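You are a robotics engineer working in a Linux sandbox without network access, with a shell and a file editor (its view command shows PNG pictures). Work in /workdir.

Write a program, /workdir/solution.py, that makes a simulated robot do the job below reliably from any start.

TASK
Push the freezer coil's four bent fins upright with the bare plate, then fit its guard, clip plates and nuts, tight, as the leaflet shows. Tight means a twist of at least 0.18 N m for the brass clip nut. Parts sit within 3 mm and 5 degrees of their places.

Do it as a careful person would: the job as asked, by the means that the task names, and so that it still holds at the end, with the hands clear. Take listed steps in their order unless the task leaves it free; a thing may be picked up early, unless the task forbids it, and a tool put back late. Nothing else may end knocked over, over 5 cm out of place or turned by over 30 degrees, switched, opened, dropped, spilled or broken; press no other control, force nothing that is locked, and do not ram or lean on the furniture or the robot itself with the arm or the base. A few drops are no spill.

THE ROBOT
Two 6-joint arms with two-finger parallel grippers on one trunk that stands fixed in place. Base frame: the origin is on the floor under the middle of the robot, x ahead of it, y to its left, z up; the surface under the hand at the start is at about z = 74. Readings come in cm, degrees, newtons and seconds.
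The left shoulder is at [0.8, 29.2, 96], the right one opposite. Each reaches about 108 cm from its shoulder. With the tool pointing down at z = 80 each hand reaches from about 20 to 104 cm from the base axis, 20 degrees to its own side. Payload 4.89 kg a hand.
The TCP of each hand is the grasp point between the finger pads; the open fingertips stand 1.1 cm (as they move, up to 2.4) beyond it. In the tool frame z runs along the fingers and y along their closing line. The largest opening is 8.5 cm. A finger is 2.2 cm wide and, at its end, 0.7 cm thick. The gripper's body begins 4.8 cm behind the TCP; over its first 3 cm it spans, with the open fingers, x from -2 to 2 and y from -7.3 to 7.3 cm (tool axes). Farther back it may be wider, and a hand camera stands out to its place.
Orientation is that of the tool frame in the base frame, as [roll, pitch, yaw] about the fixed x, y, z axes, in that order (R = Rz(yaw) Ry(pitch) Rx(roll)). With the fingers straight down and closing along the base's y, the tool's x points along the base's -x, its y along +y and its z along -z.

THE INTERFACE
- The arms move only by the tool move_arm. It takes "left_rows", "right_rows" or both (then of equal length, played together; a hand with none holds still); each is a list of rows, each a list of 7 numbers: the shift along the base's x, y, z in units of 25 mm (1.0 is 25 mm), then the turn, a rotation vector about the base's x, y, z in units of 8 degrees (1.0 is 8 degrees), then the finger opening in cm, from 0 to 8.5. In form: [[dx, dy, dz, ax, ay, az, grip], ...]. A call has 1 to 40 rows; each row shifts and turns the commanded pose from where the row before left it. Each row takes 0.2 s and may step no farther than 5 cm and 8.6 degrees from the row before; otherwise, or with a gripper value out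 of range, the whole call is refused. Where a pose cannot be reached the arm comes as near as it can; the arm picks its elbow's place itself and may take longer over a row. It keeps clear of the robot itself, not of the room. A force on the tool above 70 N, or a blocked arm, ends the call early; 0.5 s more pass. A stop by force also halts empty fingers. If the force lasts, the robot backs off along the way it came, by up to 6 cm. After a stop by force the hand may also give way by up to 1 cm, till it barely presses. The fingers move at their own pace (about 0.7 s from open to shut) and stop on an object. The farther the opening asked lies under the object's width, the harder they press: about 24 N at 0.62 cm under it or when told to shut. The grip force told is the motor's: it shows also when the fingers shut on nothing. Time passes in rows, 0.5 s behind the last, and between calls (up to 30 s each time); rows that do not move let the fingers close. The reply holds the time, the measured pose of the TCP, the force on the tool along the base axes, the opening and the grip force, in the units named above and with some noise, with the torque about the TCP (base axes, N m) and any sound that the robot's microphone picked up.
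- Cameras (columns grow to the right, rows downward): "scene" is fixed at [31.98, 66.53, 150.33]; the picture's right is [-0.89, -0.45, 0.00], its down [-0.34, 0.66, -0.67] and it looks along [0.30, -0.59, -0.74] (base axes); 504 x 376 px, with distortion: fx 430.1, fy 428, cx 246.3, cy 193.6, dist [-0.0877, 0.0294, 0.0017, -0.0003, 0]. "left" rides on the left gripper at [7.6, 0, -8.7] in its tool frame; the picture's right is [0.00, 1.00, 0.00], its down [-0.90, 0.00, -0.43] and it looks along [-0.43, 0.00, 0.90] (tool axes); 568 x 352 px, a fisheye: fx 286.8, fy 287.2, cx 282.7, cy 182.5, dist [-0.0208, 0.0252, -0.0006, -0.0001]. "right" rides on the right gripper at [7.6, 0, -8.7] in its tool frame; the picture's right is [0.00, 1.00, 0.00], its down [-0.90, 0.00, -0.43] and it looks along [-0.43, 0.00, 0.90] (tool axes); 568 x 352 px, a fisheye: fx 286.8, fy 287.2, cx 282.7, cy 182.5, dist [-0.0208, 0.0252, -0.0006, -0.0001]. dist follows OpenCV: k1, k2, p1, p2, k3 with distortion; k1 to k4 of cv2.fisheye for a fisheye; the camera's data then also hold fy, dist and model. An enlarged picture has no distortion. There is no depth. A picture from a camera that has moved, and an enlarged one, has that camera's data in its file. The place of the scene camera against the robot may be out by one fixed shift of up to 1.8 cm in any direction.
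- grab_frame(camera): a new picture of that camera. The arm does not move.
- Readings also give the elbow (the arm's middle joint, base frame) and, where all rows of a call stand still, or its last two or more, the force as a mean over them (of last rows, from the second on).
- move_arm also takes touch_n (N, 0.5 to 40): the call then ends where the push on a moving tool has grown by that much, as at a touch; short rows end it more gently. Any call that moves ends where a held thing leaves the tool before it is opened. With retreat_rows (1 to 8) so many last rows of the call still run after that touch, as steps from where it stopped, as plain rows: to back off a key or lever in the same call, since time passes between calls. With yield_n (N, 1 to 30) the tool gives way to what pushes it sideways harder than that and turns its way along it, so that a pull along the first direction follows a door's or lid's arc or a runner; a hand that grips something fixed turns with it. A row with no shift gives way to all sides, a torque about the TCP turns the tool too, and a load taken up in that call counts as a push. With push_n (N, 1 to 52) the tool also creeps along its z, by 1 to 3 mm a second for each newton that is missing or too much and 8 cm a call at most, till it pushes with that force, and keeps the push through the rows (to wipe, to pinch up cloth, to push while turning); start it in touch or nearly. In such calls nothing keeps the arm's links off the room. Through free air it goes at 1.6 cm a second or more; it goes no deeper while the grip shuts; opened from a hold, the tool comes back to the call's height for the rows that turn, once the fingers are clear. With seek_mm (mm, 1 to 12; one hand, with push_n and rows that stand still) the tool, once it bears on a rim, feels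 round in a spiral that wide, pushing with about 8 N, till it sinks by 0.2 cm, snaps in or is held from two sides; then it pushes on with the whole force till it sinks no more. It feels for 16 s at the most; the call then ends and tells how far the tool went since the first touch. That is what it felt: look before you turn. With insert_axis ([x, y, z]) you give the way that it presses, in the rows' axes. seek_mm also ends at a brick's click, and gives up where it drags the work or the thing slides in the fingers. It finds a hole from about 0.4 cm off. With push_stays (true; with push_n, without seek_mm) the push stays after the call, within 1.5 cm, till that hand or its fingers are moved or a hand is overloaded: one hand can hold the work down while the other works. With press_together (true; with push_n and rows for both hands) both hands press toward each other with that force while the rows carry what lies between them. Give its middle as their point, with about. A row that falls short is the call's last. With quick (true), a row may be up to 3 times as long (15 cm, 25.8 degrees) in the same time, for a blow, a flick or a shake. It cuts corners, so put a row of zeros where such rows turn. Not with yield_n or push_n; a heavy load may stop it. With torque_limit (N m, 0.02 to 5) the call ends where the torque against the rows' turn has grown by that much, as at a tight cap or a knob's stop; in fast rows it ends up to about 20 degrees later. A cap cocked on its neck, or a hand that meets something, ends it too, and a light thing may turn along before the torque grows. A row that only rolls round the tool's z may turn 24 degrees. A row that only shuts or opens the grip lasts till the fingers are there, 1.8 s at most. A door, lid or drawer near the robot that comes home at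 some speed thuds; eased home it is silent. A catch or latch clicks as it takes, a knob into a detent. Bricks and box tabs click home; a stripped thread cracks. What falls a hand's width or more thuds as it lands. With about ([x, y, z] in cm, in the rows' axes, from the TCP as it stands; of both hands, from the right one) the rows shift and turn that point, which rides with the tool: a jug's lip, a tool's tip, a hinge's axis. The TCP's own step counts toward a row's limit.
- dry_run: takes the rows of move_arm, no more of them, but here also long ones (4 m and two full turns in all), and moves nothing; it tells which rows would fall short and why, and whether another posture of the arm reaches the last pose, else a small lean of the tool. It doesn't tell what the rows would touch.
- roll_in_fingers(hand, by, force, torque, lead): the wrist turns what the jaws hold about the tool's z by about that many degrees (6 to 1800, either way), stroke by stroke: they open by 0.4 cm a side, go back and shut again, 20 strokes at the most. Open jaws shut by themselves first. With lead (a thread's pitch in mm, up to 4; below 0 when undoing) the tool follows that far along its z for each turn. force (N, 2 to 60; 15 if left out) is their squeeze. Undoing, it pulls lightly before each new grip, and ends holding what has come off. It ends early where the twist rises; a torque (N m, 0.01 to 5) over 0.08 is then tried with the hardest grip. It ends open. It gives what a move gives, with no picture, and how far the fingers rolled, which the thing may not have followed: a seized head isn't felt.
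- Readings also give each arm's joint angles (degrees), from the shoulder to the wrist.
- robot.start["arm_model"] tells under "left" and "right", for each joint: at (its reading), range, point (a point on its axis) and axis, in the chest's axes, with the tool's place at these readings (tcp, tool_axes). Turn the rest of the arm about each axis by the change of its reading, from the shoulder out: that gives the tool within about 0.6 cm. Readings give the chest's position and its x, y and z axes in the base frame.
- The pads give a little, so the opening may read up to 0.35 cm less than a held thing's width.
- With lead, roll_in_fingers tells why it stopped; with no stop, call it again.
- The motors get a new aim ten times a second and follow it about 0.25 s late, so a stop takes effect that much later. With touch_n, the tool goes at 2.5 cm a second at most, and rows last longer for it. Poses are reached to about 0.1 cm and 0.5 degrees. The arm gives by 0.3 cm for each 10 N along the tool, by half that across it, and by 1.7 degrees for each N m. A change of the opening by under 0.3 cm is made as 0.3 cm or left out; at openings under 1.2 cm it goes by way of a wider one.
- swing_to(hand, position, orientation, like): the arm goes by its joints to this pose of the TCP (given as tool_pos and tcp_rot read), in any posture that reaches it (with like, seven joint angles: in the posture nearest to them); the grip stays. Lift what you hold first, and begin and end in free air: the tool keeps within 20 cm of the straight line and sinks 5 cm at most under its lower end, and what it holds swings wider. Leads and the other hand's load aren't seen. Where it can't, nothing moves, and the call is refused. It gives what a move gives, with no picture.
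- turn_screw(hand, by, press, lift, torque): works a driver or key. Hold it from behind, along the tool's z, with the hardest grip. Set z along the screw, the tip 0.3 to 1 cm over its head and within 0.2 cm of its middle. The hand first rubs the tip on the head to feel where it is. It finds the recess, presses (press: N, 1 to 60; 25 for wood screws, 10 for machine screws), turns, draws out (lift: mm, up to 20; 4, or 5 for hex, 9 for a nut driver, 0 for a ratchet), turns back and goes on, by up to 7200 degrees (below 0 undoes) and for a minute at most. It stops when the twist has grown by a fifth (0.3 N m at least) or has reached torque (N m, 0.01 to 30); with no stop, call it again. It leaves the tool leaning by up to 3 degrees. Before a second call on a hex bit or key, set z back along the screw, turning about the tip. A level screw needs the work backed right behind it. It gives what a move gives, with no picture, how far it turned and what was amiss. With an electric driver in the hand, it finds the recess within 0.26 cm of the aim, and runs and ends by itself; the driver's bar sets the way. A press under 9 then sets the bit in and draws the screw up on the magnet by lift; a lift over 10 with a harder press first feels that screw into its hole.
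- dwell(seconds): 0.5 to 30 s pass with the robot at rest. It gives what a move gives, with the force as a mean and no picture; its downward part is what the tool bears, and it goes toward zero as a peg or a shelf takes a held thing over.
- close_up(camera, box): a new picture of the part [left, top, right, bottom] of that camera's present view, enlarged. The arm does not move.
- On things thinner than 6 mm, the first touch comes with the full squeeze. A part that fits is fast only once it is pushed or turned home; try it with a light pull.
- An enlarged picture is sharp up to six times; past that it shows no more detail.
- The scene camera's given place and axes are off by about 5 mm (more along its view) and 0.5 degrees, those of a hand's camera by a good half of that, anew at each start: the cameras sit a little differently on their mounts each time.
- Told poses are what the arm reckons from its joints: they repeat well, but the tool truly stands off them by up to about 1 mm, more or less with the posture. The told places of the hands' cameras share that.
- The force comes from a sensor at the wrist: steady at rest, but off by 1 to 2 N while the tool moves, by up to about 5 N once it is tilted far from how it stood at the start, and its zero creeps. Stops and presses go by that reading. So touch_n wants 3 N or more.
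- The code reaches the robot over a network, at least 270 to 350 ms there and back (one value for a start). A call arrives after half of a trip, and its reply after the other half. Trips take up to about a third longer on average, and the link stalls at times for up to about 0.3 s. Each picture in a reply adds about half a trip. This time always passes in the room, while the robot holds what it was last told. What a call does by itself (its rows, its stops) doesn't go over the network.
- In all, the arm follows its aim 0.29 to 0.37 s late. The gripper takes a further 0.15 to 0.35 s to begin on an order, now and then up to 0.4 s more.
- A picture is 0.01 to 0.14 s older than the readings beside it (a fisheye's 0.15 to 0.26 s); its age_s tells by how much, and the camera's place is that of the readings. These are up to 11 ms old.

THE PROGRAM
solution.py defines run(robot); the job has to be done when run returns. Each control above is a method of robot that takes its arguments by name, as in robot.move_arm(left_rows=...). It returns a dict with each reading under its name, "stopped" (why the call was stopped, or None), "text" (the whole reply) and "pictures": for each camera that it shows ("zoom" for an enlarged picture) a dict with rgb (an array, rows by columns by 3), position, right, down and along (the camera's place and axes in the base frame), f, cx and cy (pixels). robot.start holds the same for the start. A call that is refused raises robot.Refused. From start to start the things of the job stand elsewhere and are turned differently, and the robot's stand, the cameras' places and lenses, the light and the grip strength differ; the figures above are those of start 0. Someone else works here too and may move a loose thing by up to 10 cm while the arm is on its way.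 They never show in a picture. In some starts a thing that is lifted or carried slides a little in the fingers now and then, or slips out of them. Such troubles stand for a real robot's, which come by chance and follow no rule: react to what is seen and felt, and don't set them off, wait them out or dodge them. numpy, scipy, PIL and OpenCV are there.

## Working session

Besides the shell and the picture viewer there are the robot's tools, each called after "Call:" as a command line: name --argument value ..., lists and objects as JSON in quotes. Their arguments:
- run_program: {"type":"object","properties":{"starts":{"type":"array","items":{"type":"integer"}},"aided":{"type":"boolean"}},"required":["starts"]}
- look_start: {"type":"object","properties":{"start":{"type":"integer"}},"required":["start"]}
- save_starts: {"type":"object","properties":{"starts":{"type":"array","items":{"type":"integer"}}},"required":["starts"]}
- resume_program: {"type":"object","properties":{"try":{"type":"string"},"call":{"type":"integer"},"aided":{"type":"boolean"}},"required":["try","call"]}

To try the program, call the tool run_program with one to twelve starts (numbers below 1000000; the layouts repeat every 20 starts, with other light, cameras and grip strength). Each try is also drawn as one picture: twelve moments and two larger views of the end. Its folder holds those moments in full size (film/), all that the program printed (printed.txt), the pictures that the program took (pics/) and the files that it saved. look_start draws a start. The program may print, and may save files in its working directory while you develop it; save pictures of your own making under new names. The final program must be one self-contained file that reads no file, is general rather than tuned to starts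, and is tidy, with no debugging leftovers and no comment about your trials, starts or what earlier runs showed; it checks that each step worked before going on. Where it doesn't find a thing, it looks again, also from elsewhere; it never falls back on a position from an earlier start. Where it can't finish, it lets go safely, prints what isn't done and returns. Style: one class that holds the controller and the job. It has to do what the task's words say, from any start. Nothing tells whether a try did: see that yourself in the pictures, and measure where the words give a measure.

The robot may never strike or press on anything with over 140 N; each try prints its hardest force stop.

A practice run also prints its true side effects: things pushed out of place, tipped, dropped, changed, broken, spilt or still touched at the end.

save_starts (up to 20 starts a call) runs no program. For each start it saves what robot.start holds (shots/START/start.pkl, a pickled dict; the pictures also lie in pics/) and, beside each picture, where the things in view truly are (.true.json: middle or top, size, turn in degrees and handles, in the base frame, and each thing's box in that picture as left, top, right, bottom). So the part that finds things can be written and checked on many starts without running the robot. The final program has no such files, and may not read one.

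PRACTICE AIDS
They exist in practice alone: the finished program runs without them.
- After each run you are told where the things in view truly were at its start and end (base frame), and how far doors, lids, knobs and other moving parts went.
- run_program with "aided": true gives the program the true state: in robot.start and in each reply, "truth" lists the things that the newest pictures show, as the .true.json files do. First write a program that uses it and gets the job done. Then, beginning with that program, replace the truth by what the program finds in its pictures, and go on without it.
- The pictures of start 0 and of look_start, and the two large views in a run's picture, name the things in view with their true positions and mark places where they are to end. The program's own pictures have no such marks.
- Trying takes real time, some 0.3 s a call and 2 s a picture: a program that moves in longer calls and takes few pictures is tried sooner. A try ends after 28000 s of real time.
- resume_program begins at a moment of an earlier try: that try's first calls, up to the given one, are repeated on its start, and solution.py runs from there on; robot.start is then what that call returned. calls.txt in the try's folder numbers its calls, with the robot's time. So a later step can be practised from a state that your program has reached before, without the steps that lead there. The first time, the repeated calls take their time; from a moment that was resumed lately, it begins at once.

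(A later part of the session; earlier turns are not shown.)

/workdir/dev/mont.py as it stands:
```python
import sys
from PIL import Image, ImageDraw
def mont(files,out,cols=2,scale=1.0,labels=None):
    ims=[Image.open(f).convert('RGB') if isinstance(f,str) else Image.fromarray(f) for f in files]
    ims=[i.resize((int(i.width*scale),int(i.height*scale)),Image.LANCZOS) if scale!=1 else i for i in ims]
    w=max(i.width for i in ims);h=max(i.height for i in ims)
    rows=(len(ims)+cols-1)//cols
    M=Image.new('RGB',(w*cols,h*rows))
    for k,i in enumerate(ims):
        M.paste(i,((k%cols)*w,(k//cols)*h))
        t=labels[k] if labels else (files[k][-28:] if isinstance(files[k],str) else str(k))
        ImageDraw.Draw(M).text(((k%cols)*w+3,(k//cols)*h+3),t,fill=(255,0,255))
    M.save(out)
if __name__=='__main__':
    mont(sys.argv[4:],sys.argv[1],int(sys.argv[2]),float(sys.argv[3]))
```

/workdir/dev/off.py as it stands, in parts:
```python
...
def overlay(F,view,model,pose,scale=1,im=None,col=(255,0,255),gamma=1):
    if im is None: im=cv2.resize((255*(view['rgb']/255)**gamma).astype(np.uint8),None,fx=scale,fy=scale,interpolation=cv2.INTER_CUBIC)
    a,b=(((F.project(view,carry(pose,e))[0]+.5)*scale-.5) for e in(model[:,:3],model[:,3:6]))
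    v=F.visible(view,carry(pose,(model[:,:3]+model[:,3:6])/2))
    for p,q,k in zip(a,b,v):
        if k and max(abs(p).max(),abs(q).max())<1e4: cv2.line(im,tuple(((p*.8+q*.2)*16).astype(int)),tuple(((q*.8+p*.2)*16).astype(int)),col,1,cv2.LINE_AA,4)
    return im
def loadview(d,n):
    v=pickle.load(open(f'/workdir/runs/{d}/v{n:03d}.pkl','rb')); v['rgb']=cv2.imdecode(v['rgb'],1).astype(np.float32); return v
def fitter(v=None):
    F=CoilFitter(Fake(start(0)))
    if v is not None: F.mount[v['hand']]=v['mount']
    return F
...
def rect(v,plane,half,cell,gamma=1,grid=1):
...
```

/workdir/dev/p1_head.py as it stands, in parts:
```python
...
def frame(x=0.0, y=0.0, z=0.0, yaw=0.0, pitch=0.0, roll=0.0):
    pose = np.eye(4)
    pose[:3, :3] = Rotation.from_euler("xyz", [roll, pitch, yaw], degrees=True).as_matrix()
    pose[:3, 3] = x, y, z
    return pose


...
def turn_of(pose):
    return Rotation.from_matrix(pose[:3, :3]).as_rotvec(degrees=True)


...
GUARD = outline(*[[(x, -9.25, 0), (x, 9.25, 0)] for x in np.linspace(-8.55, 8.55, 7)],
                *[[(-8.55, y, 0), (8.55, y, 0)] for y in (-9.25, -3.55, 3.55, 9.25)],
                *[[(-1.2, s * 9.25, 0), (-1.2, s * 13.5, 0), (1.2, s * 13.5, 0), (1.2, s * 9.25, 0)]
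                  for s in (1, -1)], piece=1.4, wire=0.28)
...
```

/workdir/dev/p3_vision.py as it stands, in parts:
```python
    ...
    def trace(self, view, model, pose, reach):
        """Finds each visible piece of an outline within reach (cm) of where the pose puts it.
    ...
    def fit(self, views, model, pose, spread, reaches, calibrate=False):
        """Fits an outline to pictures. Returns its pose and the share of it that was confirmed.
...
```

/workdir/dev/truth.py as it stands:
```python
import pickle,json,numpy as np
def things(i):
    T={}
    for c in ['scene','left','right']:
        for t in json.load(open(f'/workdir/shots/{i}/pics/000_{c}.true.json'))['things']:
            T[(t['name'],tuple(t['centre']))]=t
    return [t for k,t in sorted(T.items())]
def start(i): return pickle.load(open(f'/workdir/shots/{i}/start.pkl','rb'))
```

View /tmp/a.png

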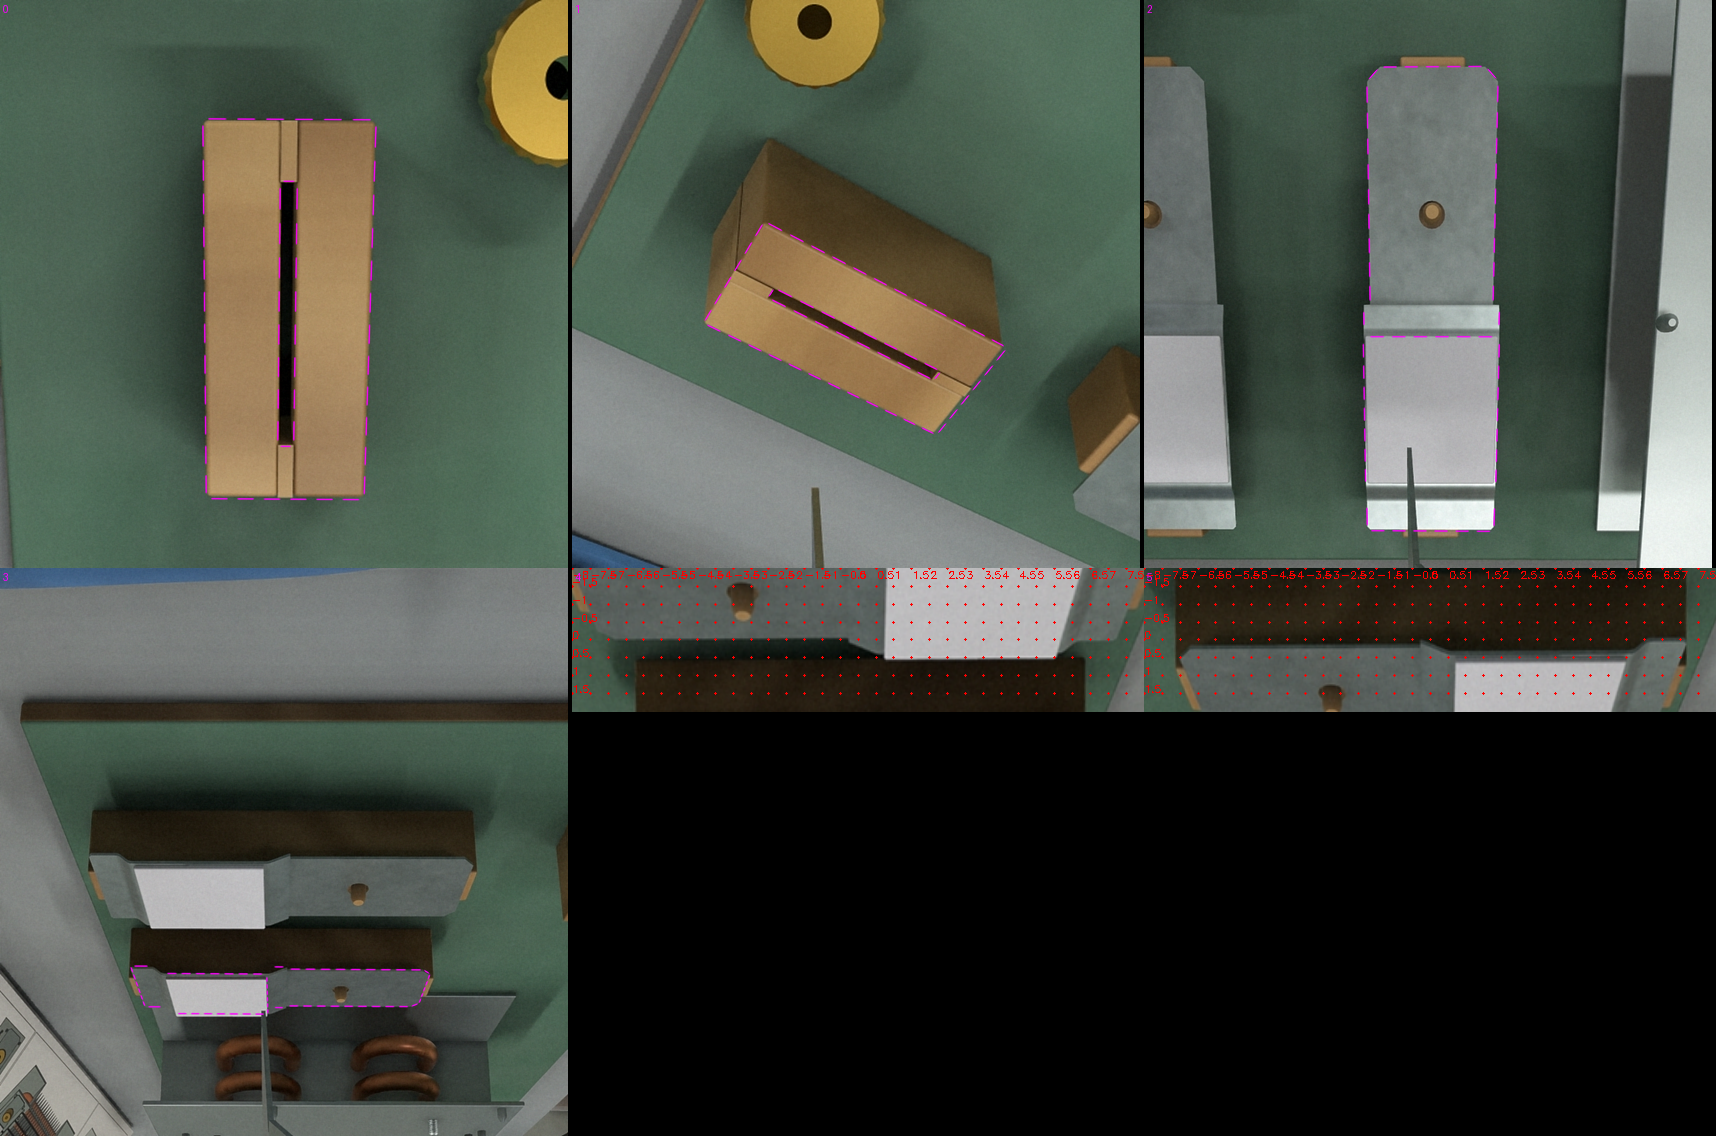

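```bash
cd /workdir; ls runs/009_start7 | head -50 | tr '\n' ' '; for r in 008 009; do f=$(ls runs/${r}_start7/*.py 2>/dev/null | head -1); [ -n "$f" ] && sed -n '/^def run/,$p' $f; done; grep -v ' \. move' runs/009_start7/log.txt | cut -c1-200; python3 - <<'E'
import sys; sys.path.insert(0,'dev')
from truth import things
for t in things(0): print({k:v for k,v in t.items() if k!='box'})
E
```

```text
calls.txt ck_meas.txt f021.pkl f022.pkl film film.png log.txt pics printed.txt solution.py v021.pkl v022.pkl v023.pkl v024.pkl v025.pkl v026.pkl v027.pkl v028.pkl v029.pkl v030.pkl def run(robot):
    s=Dev(robot); h='right'
    s.park('left'); s.survey('left'); s.park('left'); s.survey(h); s.checkpoint('survey'); C=s.coil[h]; Y=yaw_of(C)
    P=C@frame(-11.5,-30.2,-7.0); views=[]
    for yaw in(-50,50):
        s.travel(h,s.view_pose(carry(P,(0,0,9)),24,Y+yaw,25,22),102); views.append(s.look(h,carry(P,[(x,0,z) for x in(-3,3) for z in(2,15.5)])))
    P,sh=s.fit(views,BARE_PLATE,P,(.3,.2,.1,2,1,1),(.6,.3,.15))
    s.log('plate in coil',inv(C)@P)
    s.P=P; s.checkpoint('plate')
    G=P@frame(0,BRIDGE_RISE,11.1)@DOWN
    s.travel(h,G@frame(z=-8),102); s.set_grip(h,2.0)
    s.move(h,G,5,touch_n=5); s.look(h,carry(P,[(x,y,z) for x in(-3,3) for y in(-2,2) for z in(2,15.5)]))
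    s.set_grip(h,0); s.look(h,carry(P,[(x,y,z) for x in(-3,3) for y in(-2,2) for z in(2,15.5)]))
    s.shift(h,(0,0,5),3); s.shift(h,(0,0,12))
    s.go(h,C@frame(-14,-8,22)@DOWN); s.checkpoint('held')
    T=s.tool(h); Q=T@inv(G)@P
    pts=carry(Q,[(x,y,z) for x in(-3,3) for y in(-2,2) for z in(-1,15.5)])
    s.look(h,pts); s.look(h,carry(Q,[(x,y,z) for x in(-2,2) for y in(-1,1) for z in(0,3)]))
    s.travel('left',s.view_pose(carry(Q,(0,0,7)),30,Y-90,55,25),105); s.look('left',pts)
    s.go(h,s.aim[h]@frame(yaw=90)); s.look('left',pts)
def run(robot):
    s=Dev(robot,SAVED); h='right'; C=s.coil[h]; Y=yaw_of(C)
    H=inv(s.P@frame(0,BRIDGE_RISE,11.1)@DOWN)@s.P
    H=H@frame(0,BRIDGE_RISE,10.5)@frame(roll=-1.6)@frame(0,-BRIDGE_RISE,-10.5)
    s.go(h,C@frame(3,11.8,3)@inv(H))
    Q=s.tool(h)@H
    s.travel('left',s.view_pose(carry(Q,(0,0,6)),28,Y-90,45,20),102)
    v=s.look('left',carry(Q,[(x,0,z) for x in(-3.5,3.5) for z in(-1,15.5)]))
    Q,_=s.fit([v],BARE_PLATE,Q,(.3,.02,.3,.1,2,.1),(.5,.25,.12))
    v=s.look(h,carry(Q,[(-2,y,z) for y in(-.7,.7) for z in(-.3,7.3)]))
    Q,_=s.fit([v],BLADE_EDGE,Q,(.01,.2,.01,1,.01,.01),(.2,.1,.05))
    H=inv(s.tool(h))@Q; s.log('H',H); s.H=H; s.checkpoint('meas')
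    for k,(x,y,sg) in enumerate(FLAPS[:2]):
        G=C@frame(x,y+sg*.81,FIN_TOP)
        s.travel(h,G@frame(z=.4)@inv(H),C[2,3]+13.5)
        s.log('tip',(inv(C)@s.tool(h)@H)[:3,3])
        s.look(h,carry(G,[(-2.5,y,z) for y in(-1.5,1.5) for z in(-1,2)]))
        s.shift(h,(0,0,-1.2),1,touch_n=3)
        s.log('tip',(inv(C)@s.tool(h)@H)[:3,3])
        s.look(h,carry(G,[(-2.5,y,z) for y in(-1.5,1.5) for z in(-1,2)]))
        for i in range(10 if k==0 else 7):
            s.shift(h,-sg*.12*C[:3,1],.6)
            s.log('tip',(inv(C)@s.tool(h)@H)[:3,3],'F',s.force(h)@C[:3,:3])
            if abs(s.force(h)@C[:3,1])>10: break
        s.look(h,carry(G,[(-2.5,y,z) for y in(-1.5,1.5) for z in(-1,2)]))
        s.move(h,C@frame(x,y+sg*.45,FIN_TOP-.8)@inv(H),2)
        s.shift(h,(0,0,3))
        s.look(h,carry(G,[(x,y,0) for y in(-1.5,1.5) for x in(-3.5,3.5)]))
58 126s look left 21
58 126s fit BARE_PLATE [21] share 0.57 at [46.17 32.88 84.58] yaw 9.00 step [ 0.05  0.03 -0.22] [-0.05 -0.14 -0.  ] 
59 126s look right 22
59 126s fit BLADE_EDGE [22] share 1.00 at [46.16 32.96 84.58] yaw 9.00 step [-0.    0.07  0.  ] [ 0.48  0.   -0.  ] 
59 126s H [[-1.   -0.    0.   -0.06]
 [ 0.    1.    0.02 -0.56]
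 [-0.    0.02 -1.   11.32]
 [ 0.    0.    0.    1.  ]]
59 126s CHECKPOINT meas
61 131s tip [-4.45  4.19  0.05]
62 131s look right 23
63 135s tip [-4.45  4.19 -1.11]
64 135s look right 24
65 137s tip [-4.43  4.28 -1.14] F [ 0.02 -0.51  0.1 ]
66 139s tip [-4.45  4.31 -1.17] F [ 0.17 -1.54  0.  ]
67 141s tip [-4.46  4.5  -1.13] F [ 0.14 -1.74 -0.2 ]
68 143s tip [-4.47  4.62 -1.14] F [ 0.46 -2.3   0.5 ]
69 144s tip [-4.48  4.72 -1.15] F [ 0.46 -2.3  -0.2 ]
70 146s tip [-4.48  4.86 -1.13] F [ 0.69 -2.13  0.1 ]
71 148s tip [-4.48  5.   -1.11] F [ 0.11 -1.94 -0.4 ]
72 150s tip [-4.48  5.05 -1.11] F [ 0.23 -2.46 -0.2 ]
73 152s tip [-4.48  5.16 -1.14] F [ 0.66 -2.93  0.2 ]
74 154s tip [-4.49  5.29 -1.15] F [ 0.81 -2.65  0.4 ]
75 154s look right 25
78 158s look right 26
81 164s tip [4.23 1.93 0.04]
82 164s look right 27
83 168s tip [ 4.23  1.91 -1.14]
84 168s look right 28
85 170s tip [ 4.23  1.83 -1.14] F [-0.14 -0.28 -0.1 ]
86 172s tip [ 4.2   1.81 -1.17] F [0.23 1.48 0.4 ]
87 174s tip [ 4.23  1.64 -1.17] F [-0.72  1.93  0.2 ]
88 176s tip [ 4.24  1.47 -1.16] F [-0.34  1.77  0.1 ]
89 178s tip [ 4.21  1.37 -1.16] F [0.07 1.1  0.4 ]
90 179s tip [ 4.21  1.25 -1.18] F [-0.41  1.28 -0.2 ]
91 181s tip [ 4.26  1.14 -1.1 ] F [-0.82  1.24  0.3 ]
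92 181s look right 29
95 185s look right 30
{'name': 'brass clip nut', 'centre': [49.6, -12.2, 75.7], 'size': [2.7, 2.7, 1.7], 'yaw': -172.0, 'tilt': 0, 'foot_top_z': [74.9, 76.6]}
{'name': 'brass clip nut', 'centre': [74.4, -32.6, 74.8], 'size': [2.7, 2.7, 1.7], 'yaw': -55.0, 'tilt': 0, 'foot_top_z': [74.0, 75.7]}
{'name': 'first bent freezer fin', 'centre': [61.9, 2.6, 80.7], 'moves': 'turns', 'axis': [0.99, -0.16, 0.0], 'pivot': [61.9, 2.9, 79.9], 'now': 22.0, 'shut_open': [0.0, 33.0]}
{'name': 'folded work shirt', 'centre': [56.8, -59.5, 76.9], 'size': [28.6, 37.2, 2.0], 'yaw': -98.0, 'tilt': 0, 'foot_top_z': [76.0, 77.9]}
{'name': 'folded work shirt', 'centre': [58.6, -59.2, 74.9], 'size': [28.6, 37.2, 2.0], 'yaw': -100.0, 'tilt': 0, 'foot_top_z': [73.6, 76.2]}
{'name': 'fourth bent freezer fin', 'centre': [68.2, -8.6, 80.7], 'moves': 'turns', 'axis': [0.99, -0.16, 0.0], 'pivot': [68.3, -8.2, 79.9], 'now': 22.0, 'shut_open': [0.0, 33.0]}
{'name': 'freezer coil', 'centre': [65.6, -2.7, 78.9], 'size': [30.4, 21.6, 8.0], 'yaw': -99.0, 'tilt': 0, 'foot_top_z': [74.9, 82.8]}
{'name': 'freezer coil leaflet', 'centre': [92.5, 0.3, 87.3], 'size': [42.0, 19.3, 26.5], 'yaw': -96.0, 'tilt': 0, 'foot_top_z': [74.0, 100.5]}
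{'name': 'green kit board', 'centre': [63.1, -2.4, 76.2], 'size': [72.0, 29.0, 4.4], 'yaw': -99.0, 'tilt': 0, 'foot_top_z': [74.0, 78.4]}
{'name': 'padded clip plate', 'centre': [63.7, -33.3, 78.0], 'size': [14.4, 4.4, 0.6], 'yaw': -9.0, 'tilt': 0, 'foot_top_z': [77.7, 78.3]}
{'name': 'padded clip plate', 'centre': [65.1, -24.5, 78.0], 'size': [14.4, 4.4, 0.6], 'yaw': -9.0, 'tilt': 0, 'foot_top_z': [77.7, 78.3]}
{'name': 'second bent freezer fin', 'centre': [70.0, -2.1, 80.7], 'moves': 'turns', 'axis': [-0.99, 0.16, 0.0], 'pivot': [69.9, -2.4, 79.9], 'now': 22.0, 'shut_open': [0.0, 33.0]}
{'name': 'standing bare plate', 'centre': [49.4, -30.7, 82.1], 'size': [14.4, 4.5, 0.5], 'yaw': 81.0, 'tilt': 91, 'foot_top_z': [74.9, 89.2]}
{'name': 'third bent freezer fin', 'centre': [62.1, -3.9, 80.7], 'moves': 'turns', 'axis': [-0.99, 0.16, 0.0], 'pivot': [62.0, -4.2, 79.9], 'now': 22.0, 'shut_open': [0.0, 33.0]}
{'name': 'wire guard', 'centre': [72.1, 32.7, 76.2], 'size': [27.3, 17.3, 2.7], 'yaw': -97.0, 'tilt': 0, 'foot_top_z': [74.8, 77.7], 'handles': [[72.1, 32.7, 76.6]]}
```

```bash
cd /workdir; cat > /tmp/s.py <<'E'
exec(open('/workdir/dev/off.py').read())
d='010_start7'
v=loadview(d,27);F=fitter(v);C=v['coil']
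P,sh=F.fit([v],GUARD,C@frame(3.6,33.6,-6.85,-2),(1,1,.3,3,3,3),(.8,.4,.2,.1));print(sh,(inv(C)@P)[:3,3],turn_of(inv(C)@P))
ims=[overlay(F,v,GUARD,P,scale=1.5), rect(v,P@frame(-4,6,0),(6,8.5),.02)]
v=loadview(d,25)
ims+=[rect(v,C@frame(0,11.6,0.72),(11,4),.026)[:, :],]
mont(ims,'/tmp/a.png',2)
E
python3 /tmp/s.py
```

```text
0.16233766233766234 [ 3.96 33.6  -5.98] [-3.74  2.35 -3.53]
```

View /tmp/a.png

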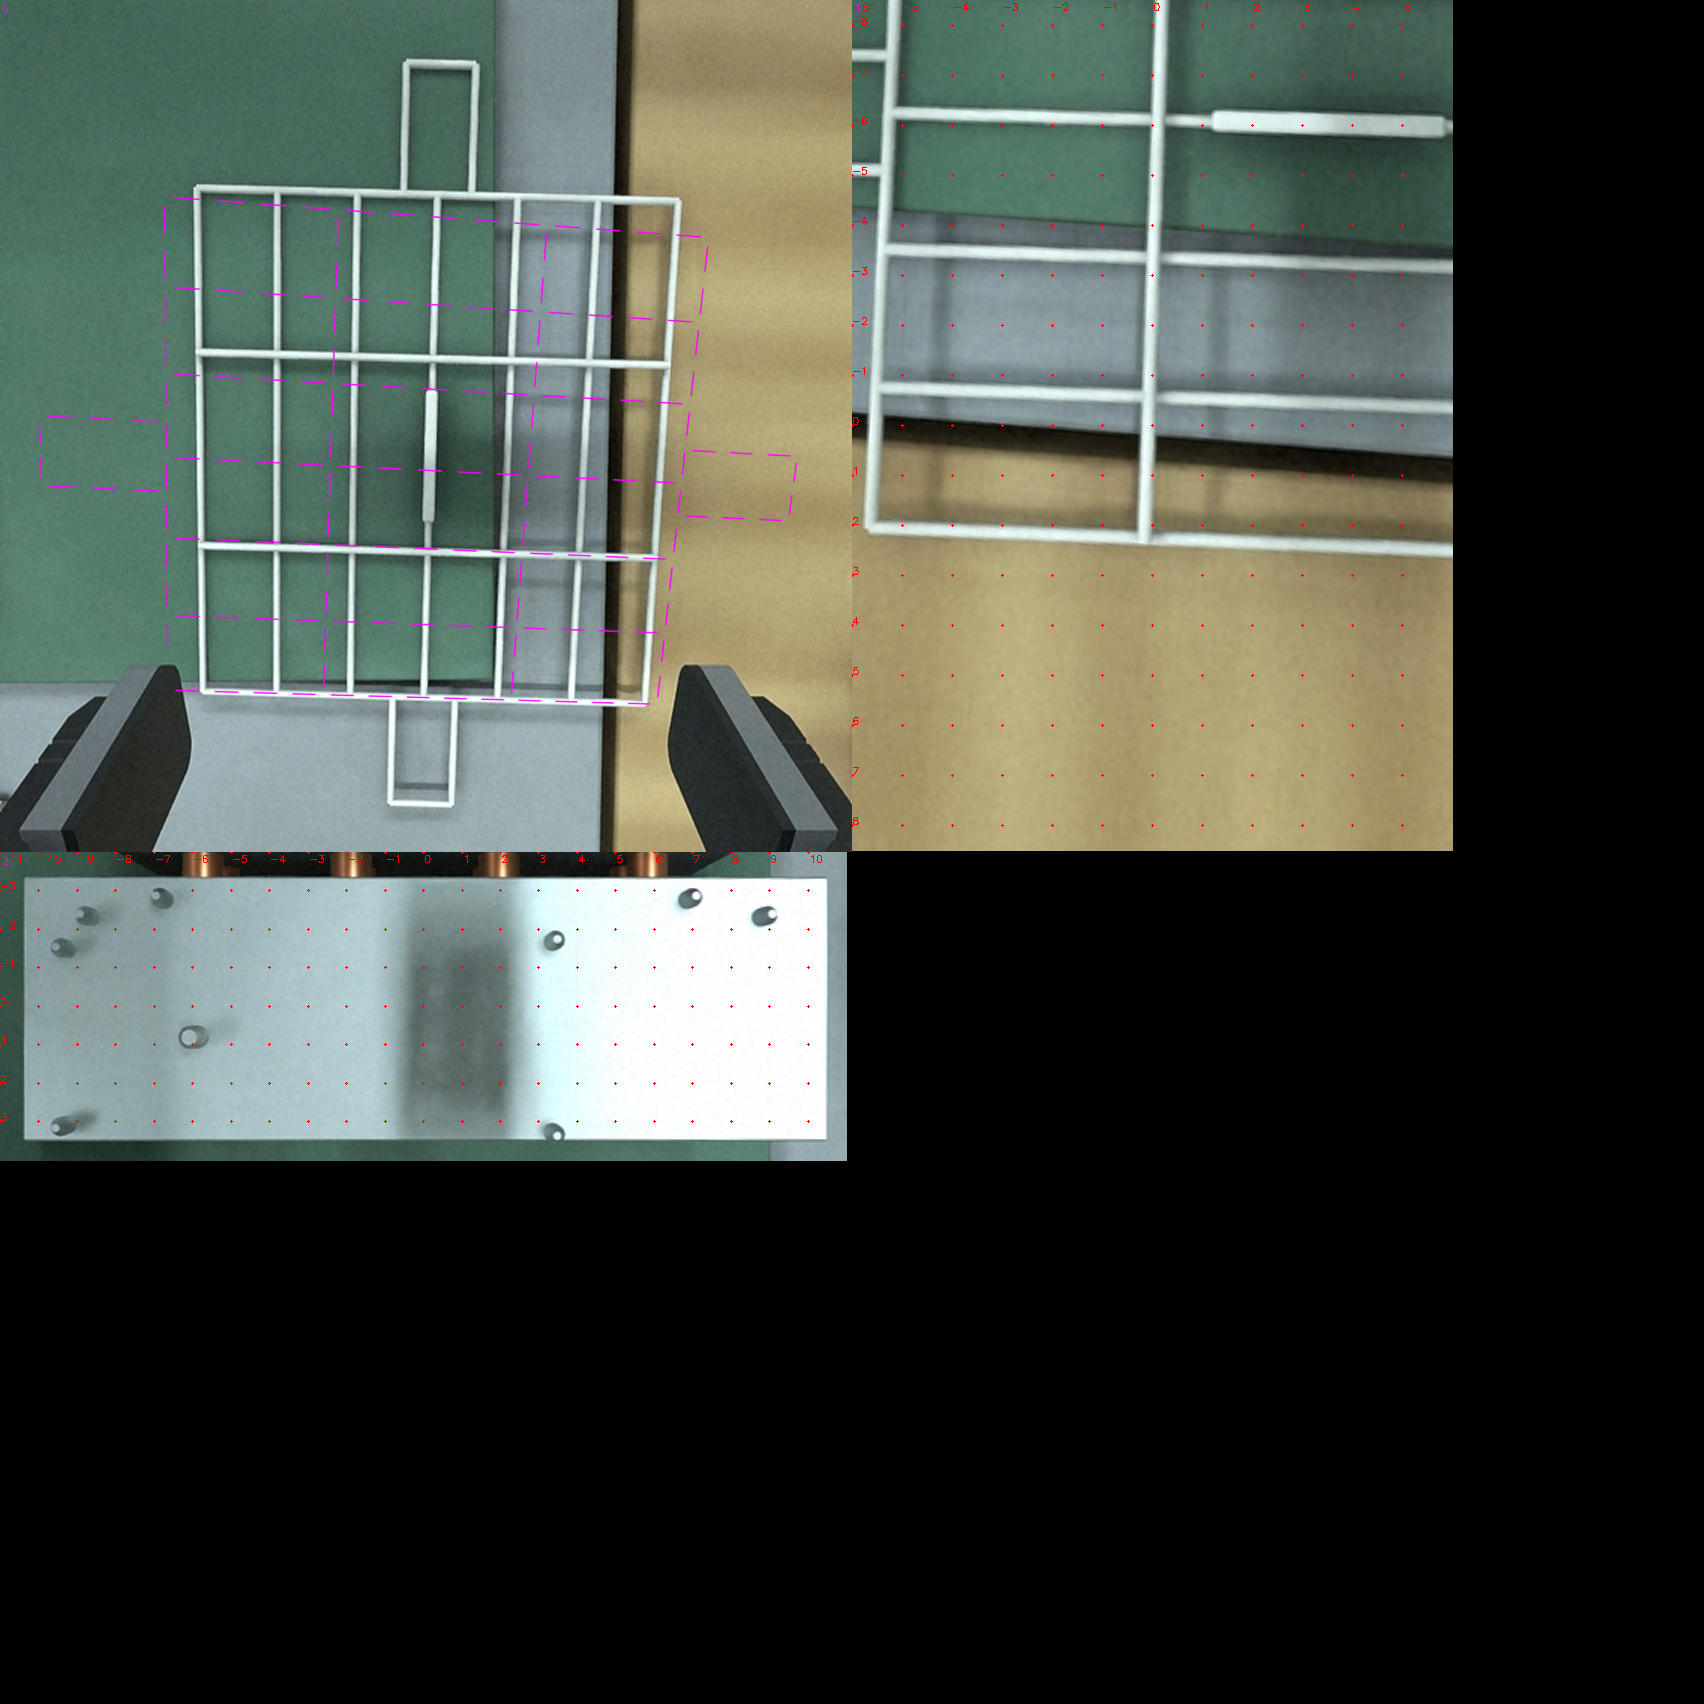

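```bash
cd /workdir; cat > /tmp/s.py <<'E'
exec(open('/workdir/dev/off.py').read())
d='010_start7'
v=loadview(d,27);F=fitter(v);C=v['coil']
P,sh=F.fit([v],GUARD,C@frame(3.6,33.6,-6.85,88),(1,1,.3,3,3,3),(.8,.4,.2,.1));print(sh,(inv(C)@P)[:3,3],turn_of(inv(C)@P@frame(yaw=-88)))
mid,pix,nor,c=F.trace(v,GUARD,P,.3)
# residual per wire in the plane
cam=v['camera']@v['mount'];Q=inv(P)@cam;print('eye',Q[:3,3])
r=np.c_[(pix-v['centre'])/v['f'],np.ones(len(pix))]@Q[:3,:3].T;pt=Q[:3,3]-r*(Q[2,3]/r[:,2])[:,None]
for x in list(np.linspace(-8.55,8.55,7))+[-1.2,1.2]:
    k=(abs(mid[:,0]-x)<.01)&(c>8); print('x',round(x,2),np.median(pt[k,0]).round(3),k.sum())
for y in(-13.5,-9.25,-3.55,3.55,9.25,13.5):
    k=(abs(mid[:,1]-y)<.01)&(c>8); print('y',y,np.median(pt[k,1]).round(3),k.sum())
ims=[rect(v,P@frame(4,y,0),(5.5,3.2),.016) for y in (-11,11)]+[rect(v,P@frame(0,0,2.55,90),(5.5,1),.016)]
mont(ims,'/tmp/a.png',2)
E
python3 /tmp/s.py
```

```text
0.9741935483870968 [ 3.46 33.6  -6.92] [ 0.   -0.06 -0.09]
eye [ 0.15  0.02 26.41]
x -8.55 -8.547 13
x -5.7 -5.696 13
x -2.85 -2.853 13
x 0.0 -0.002 13
x 2.85 2.851 13
x 5.7 5.698 13
x 8.55 8.545 13
x -1.2 -1.204 6
x 1.2 1.209 6
y -13.5 -13.579 2
y -9.25 -9.25 12
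y -3.55 -3.559 12
y 3.55 3.556 12
y 9.25 9.248 12
y 13.5 13.574 2
```

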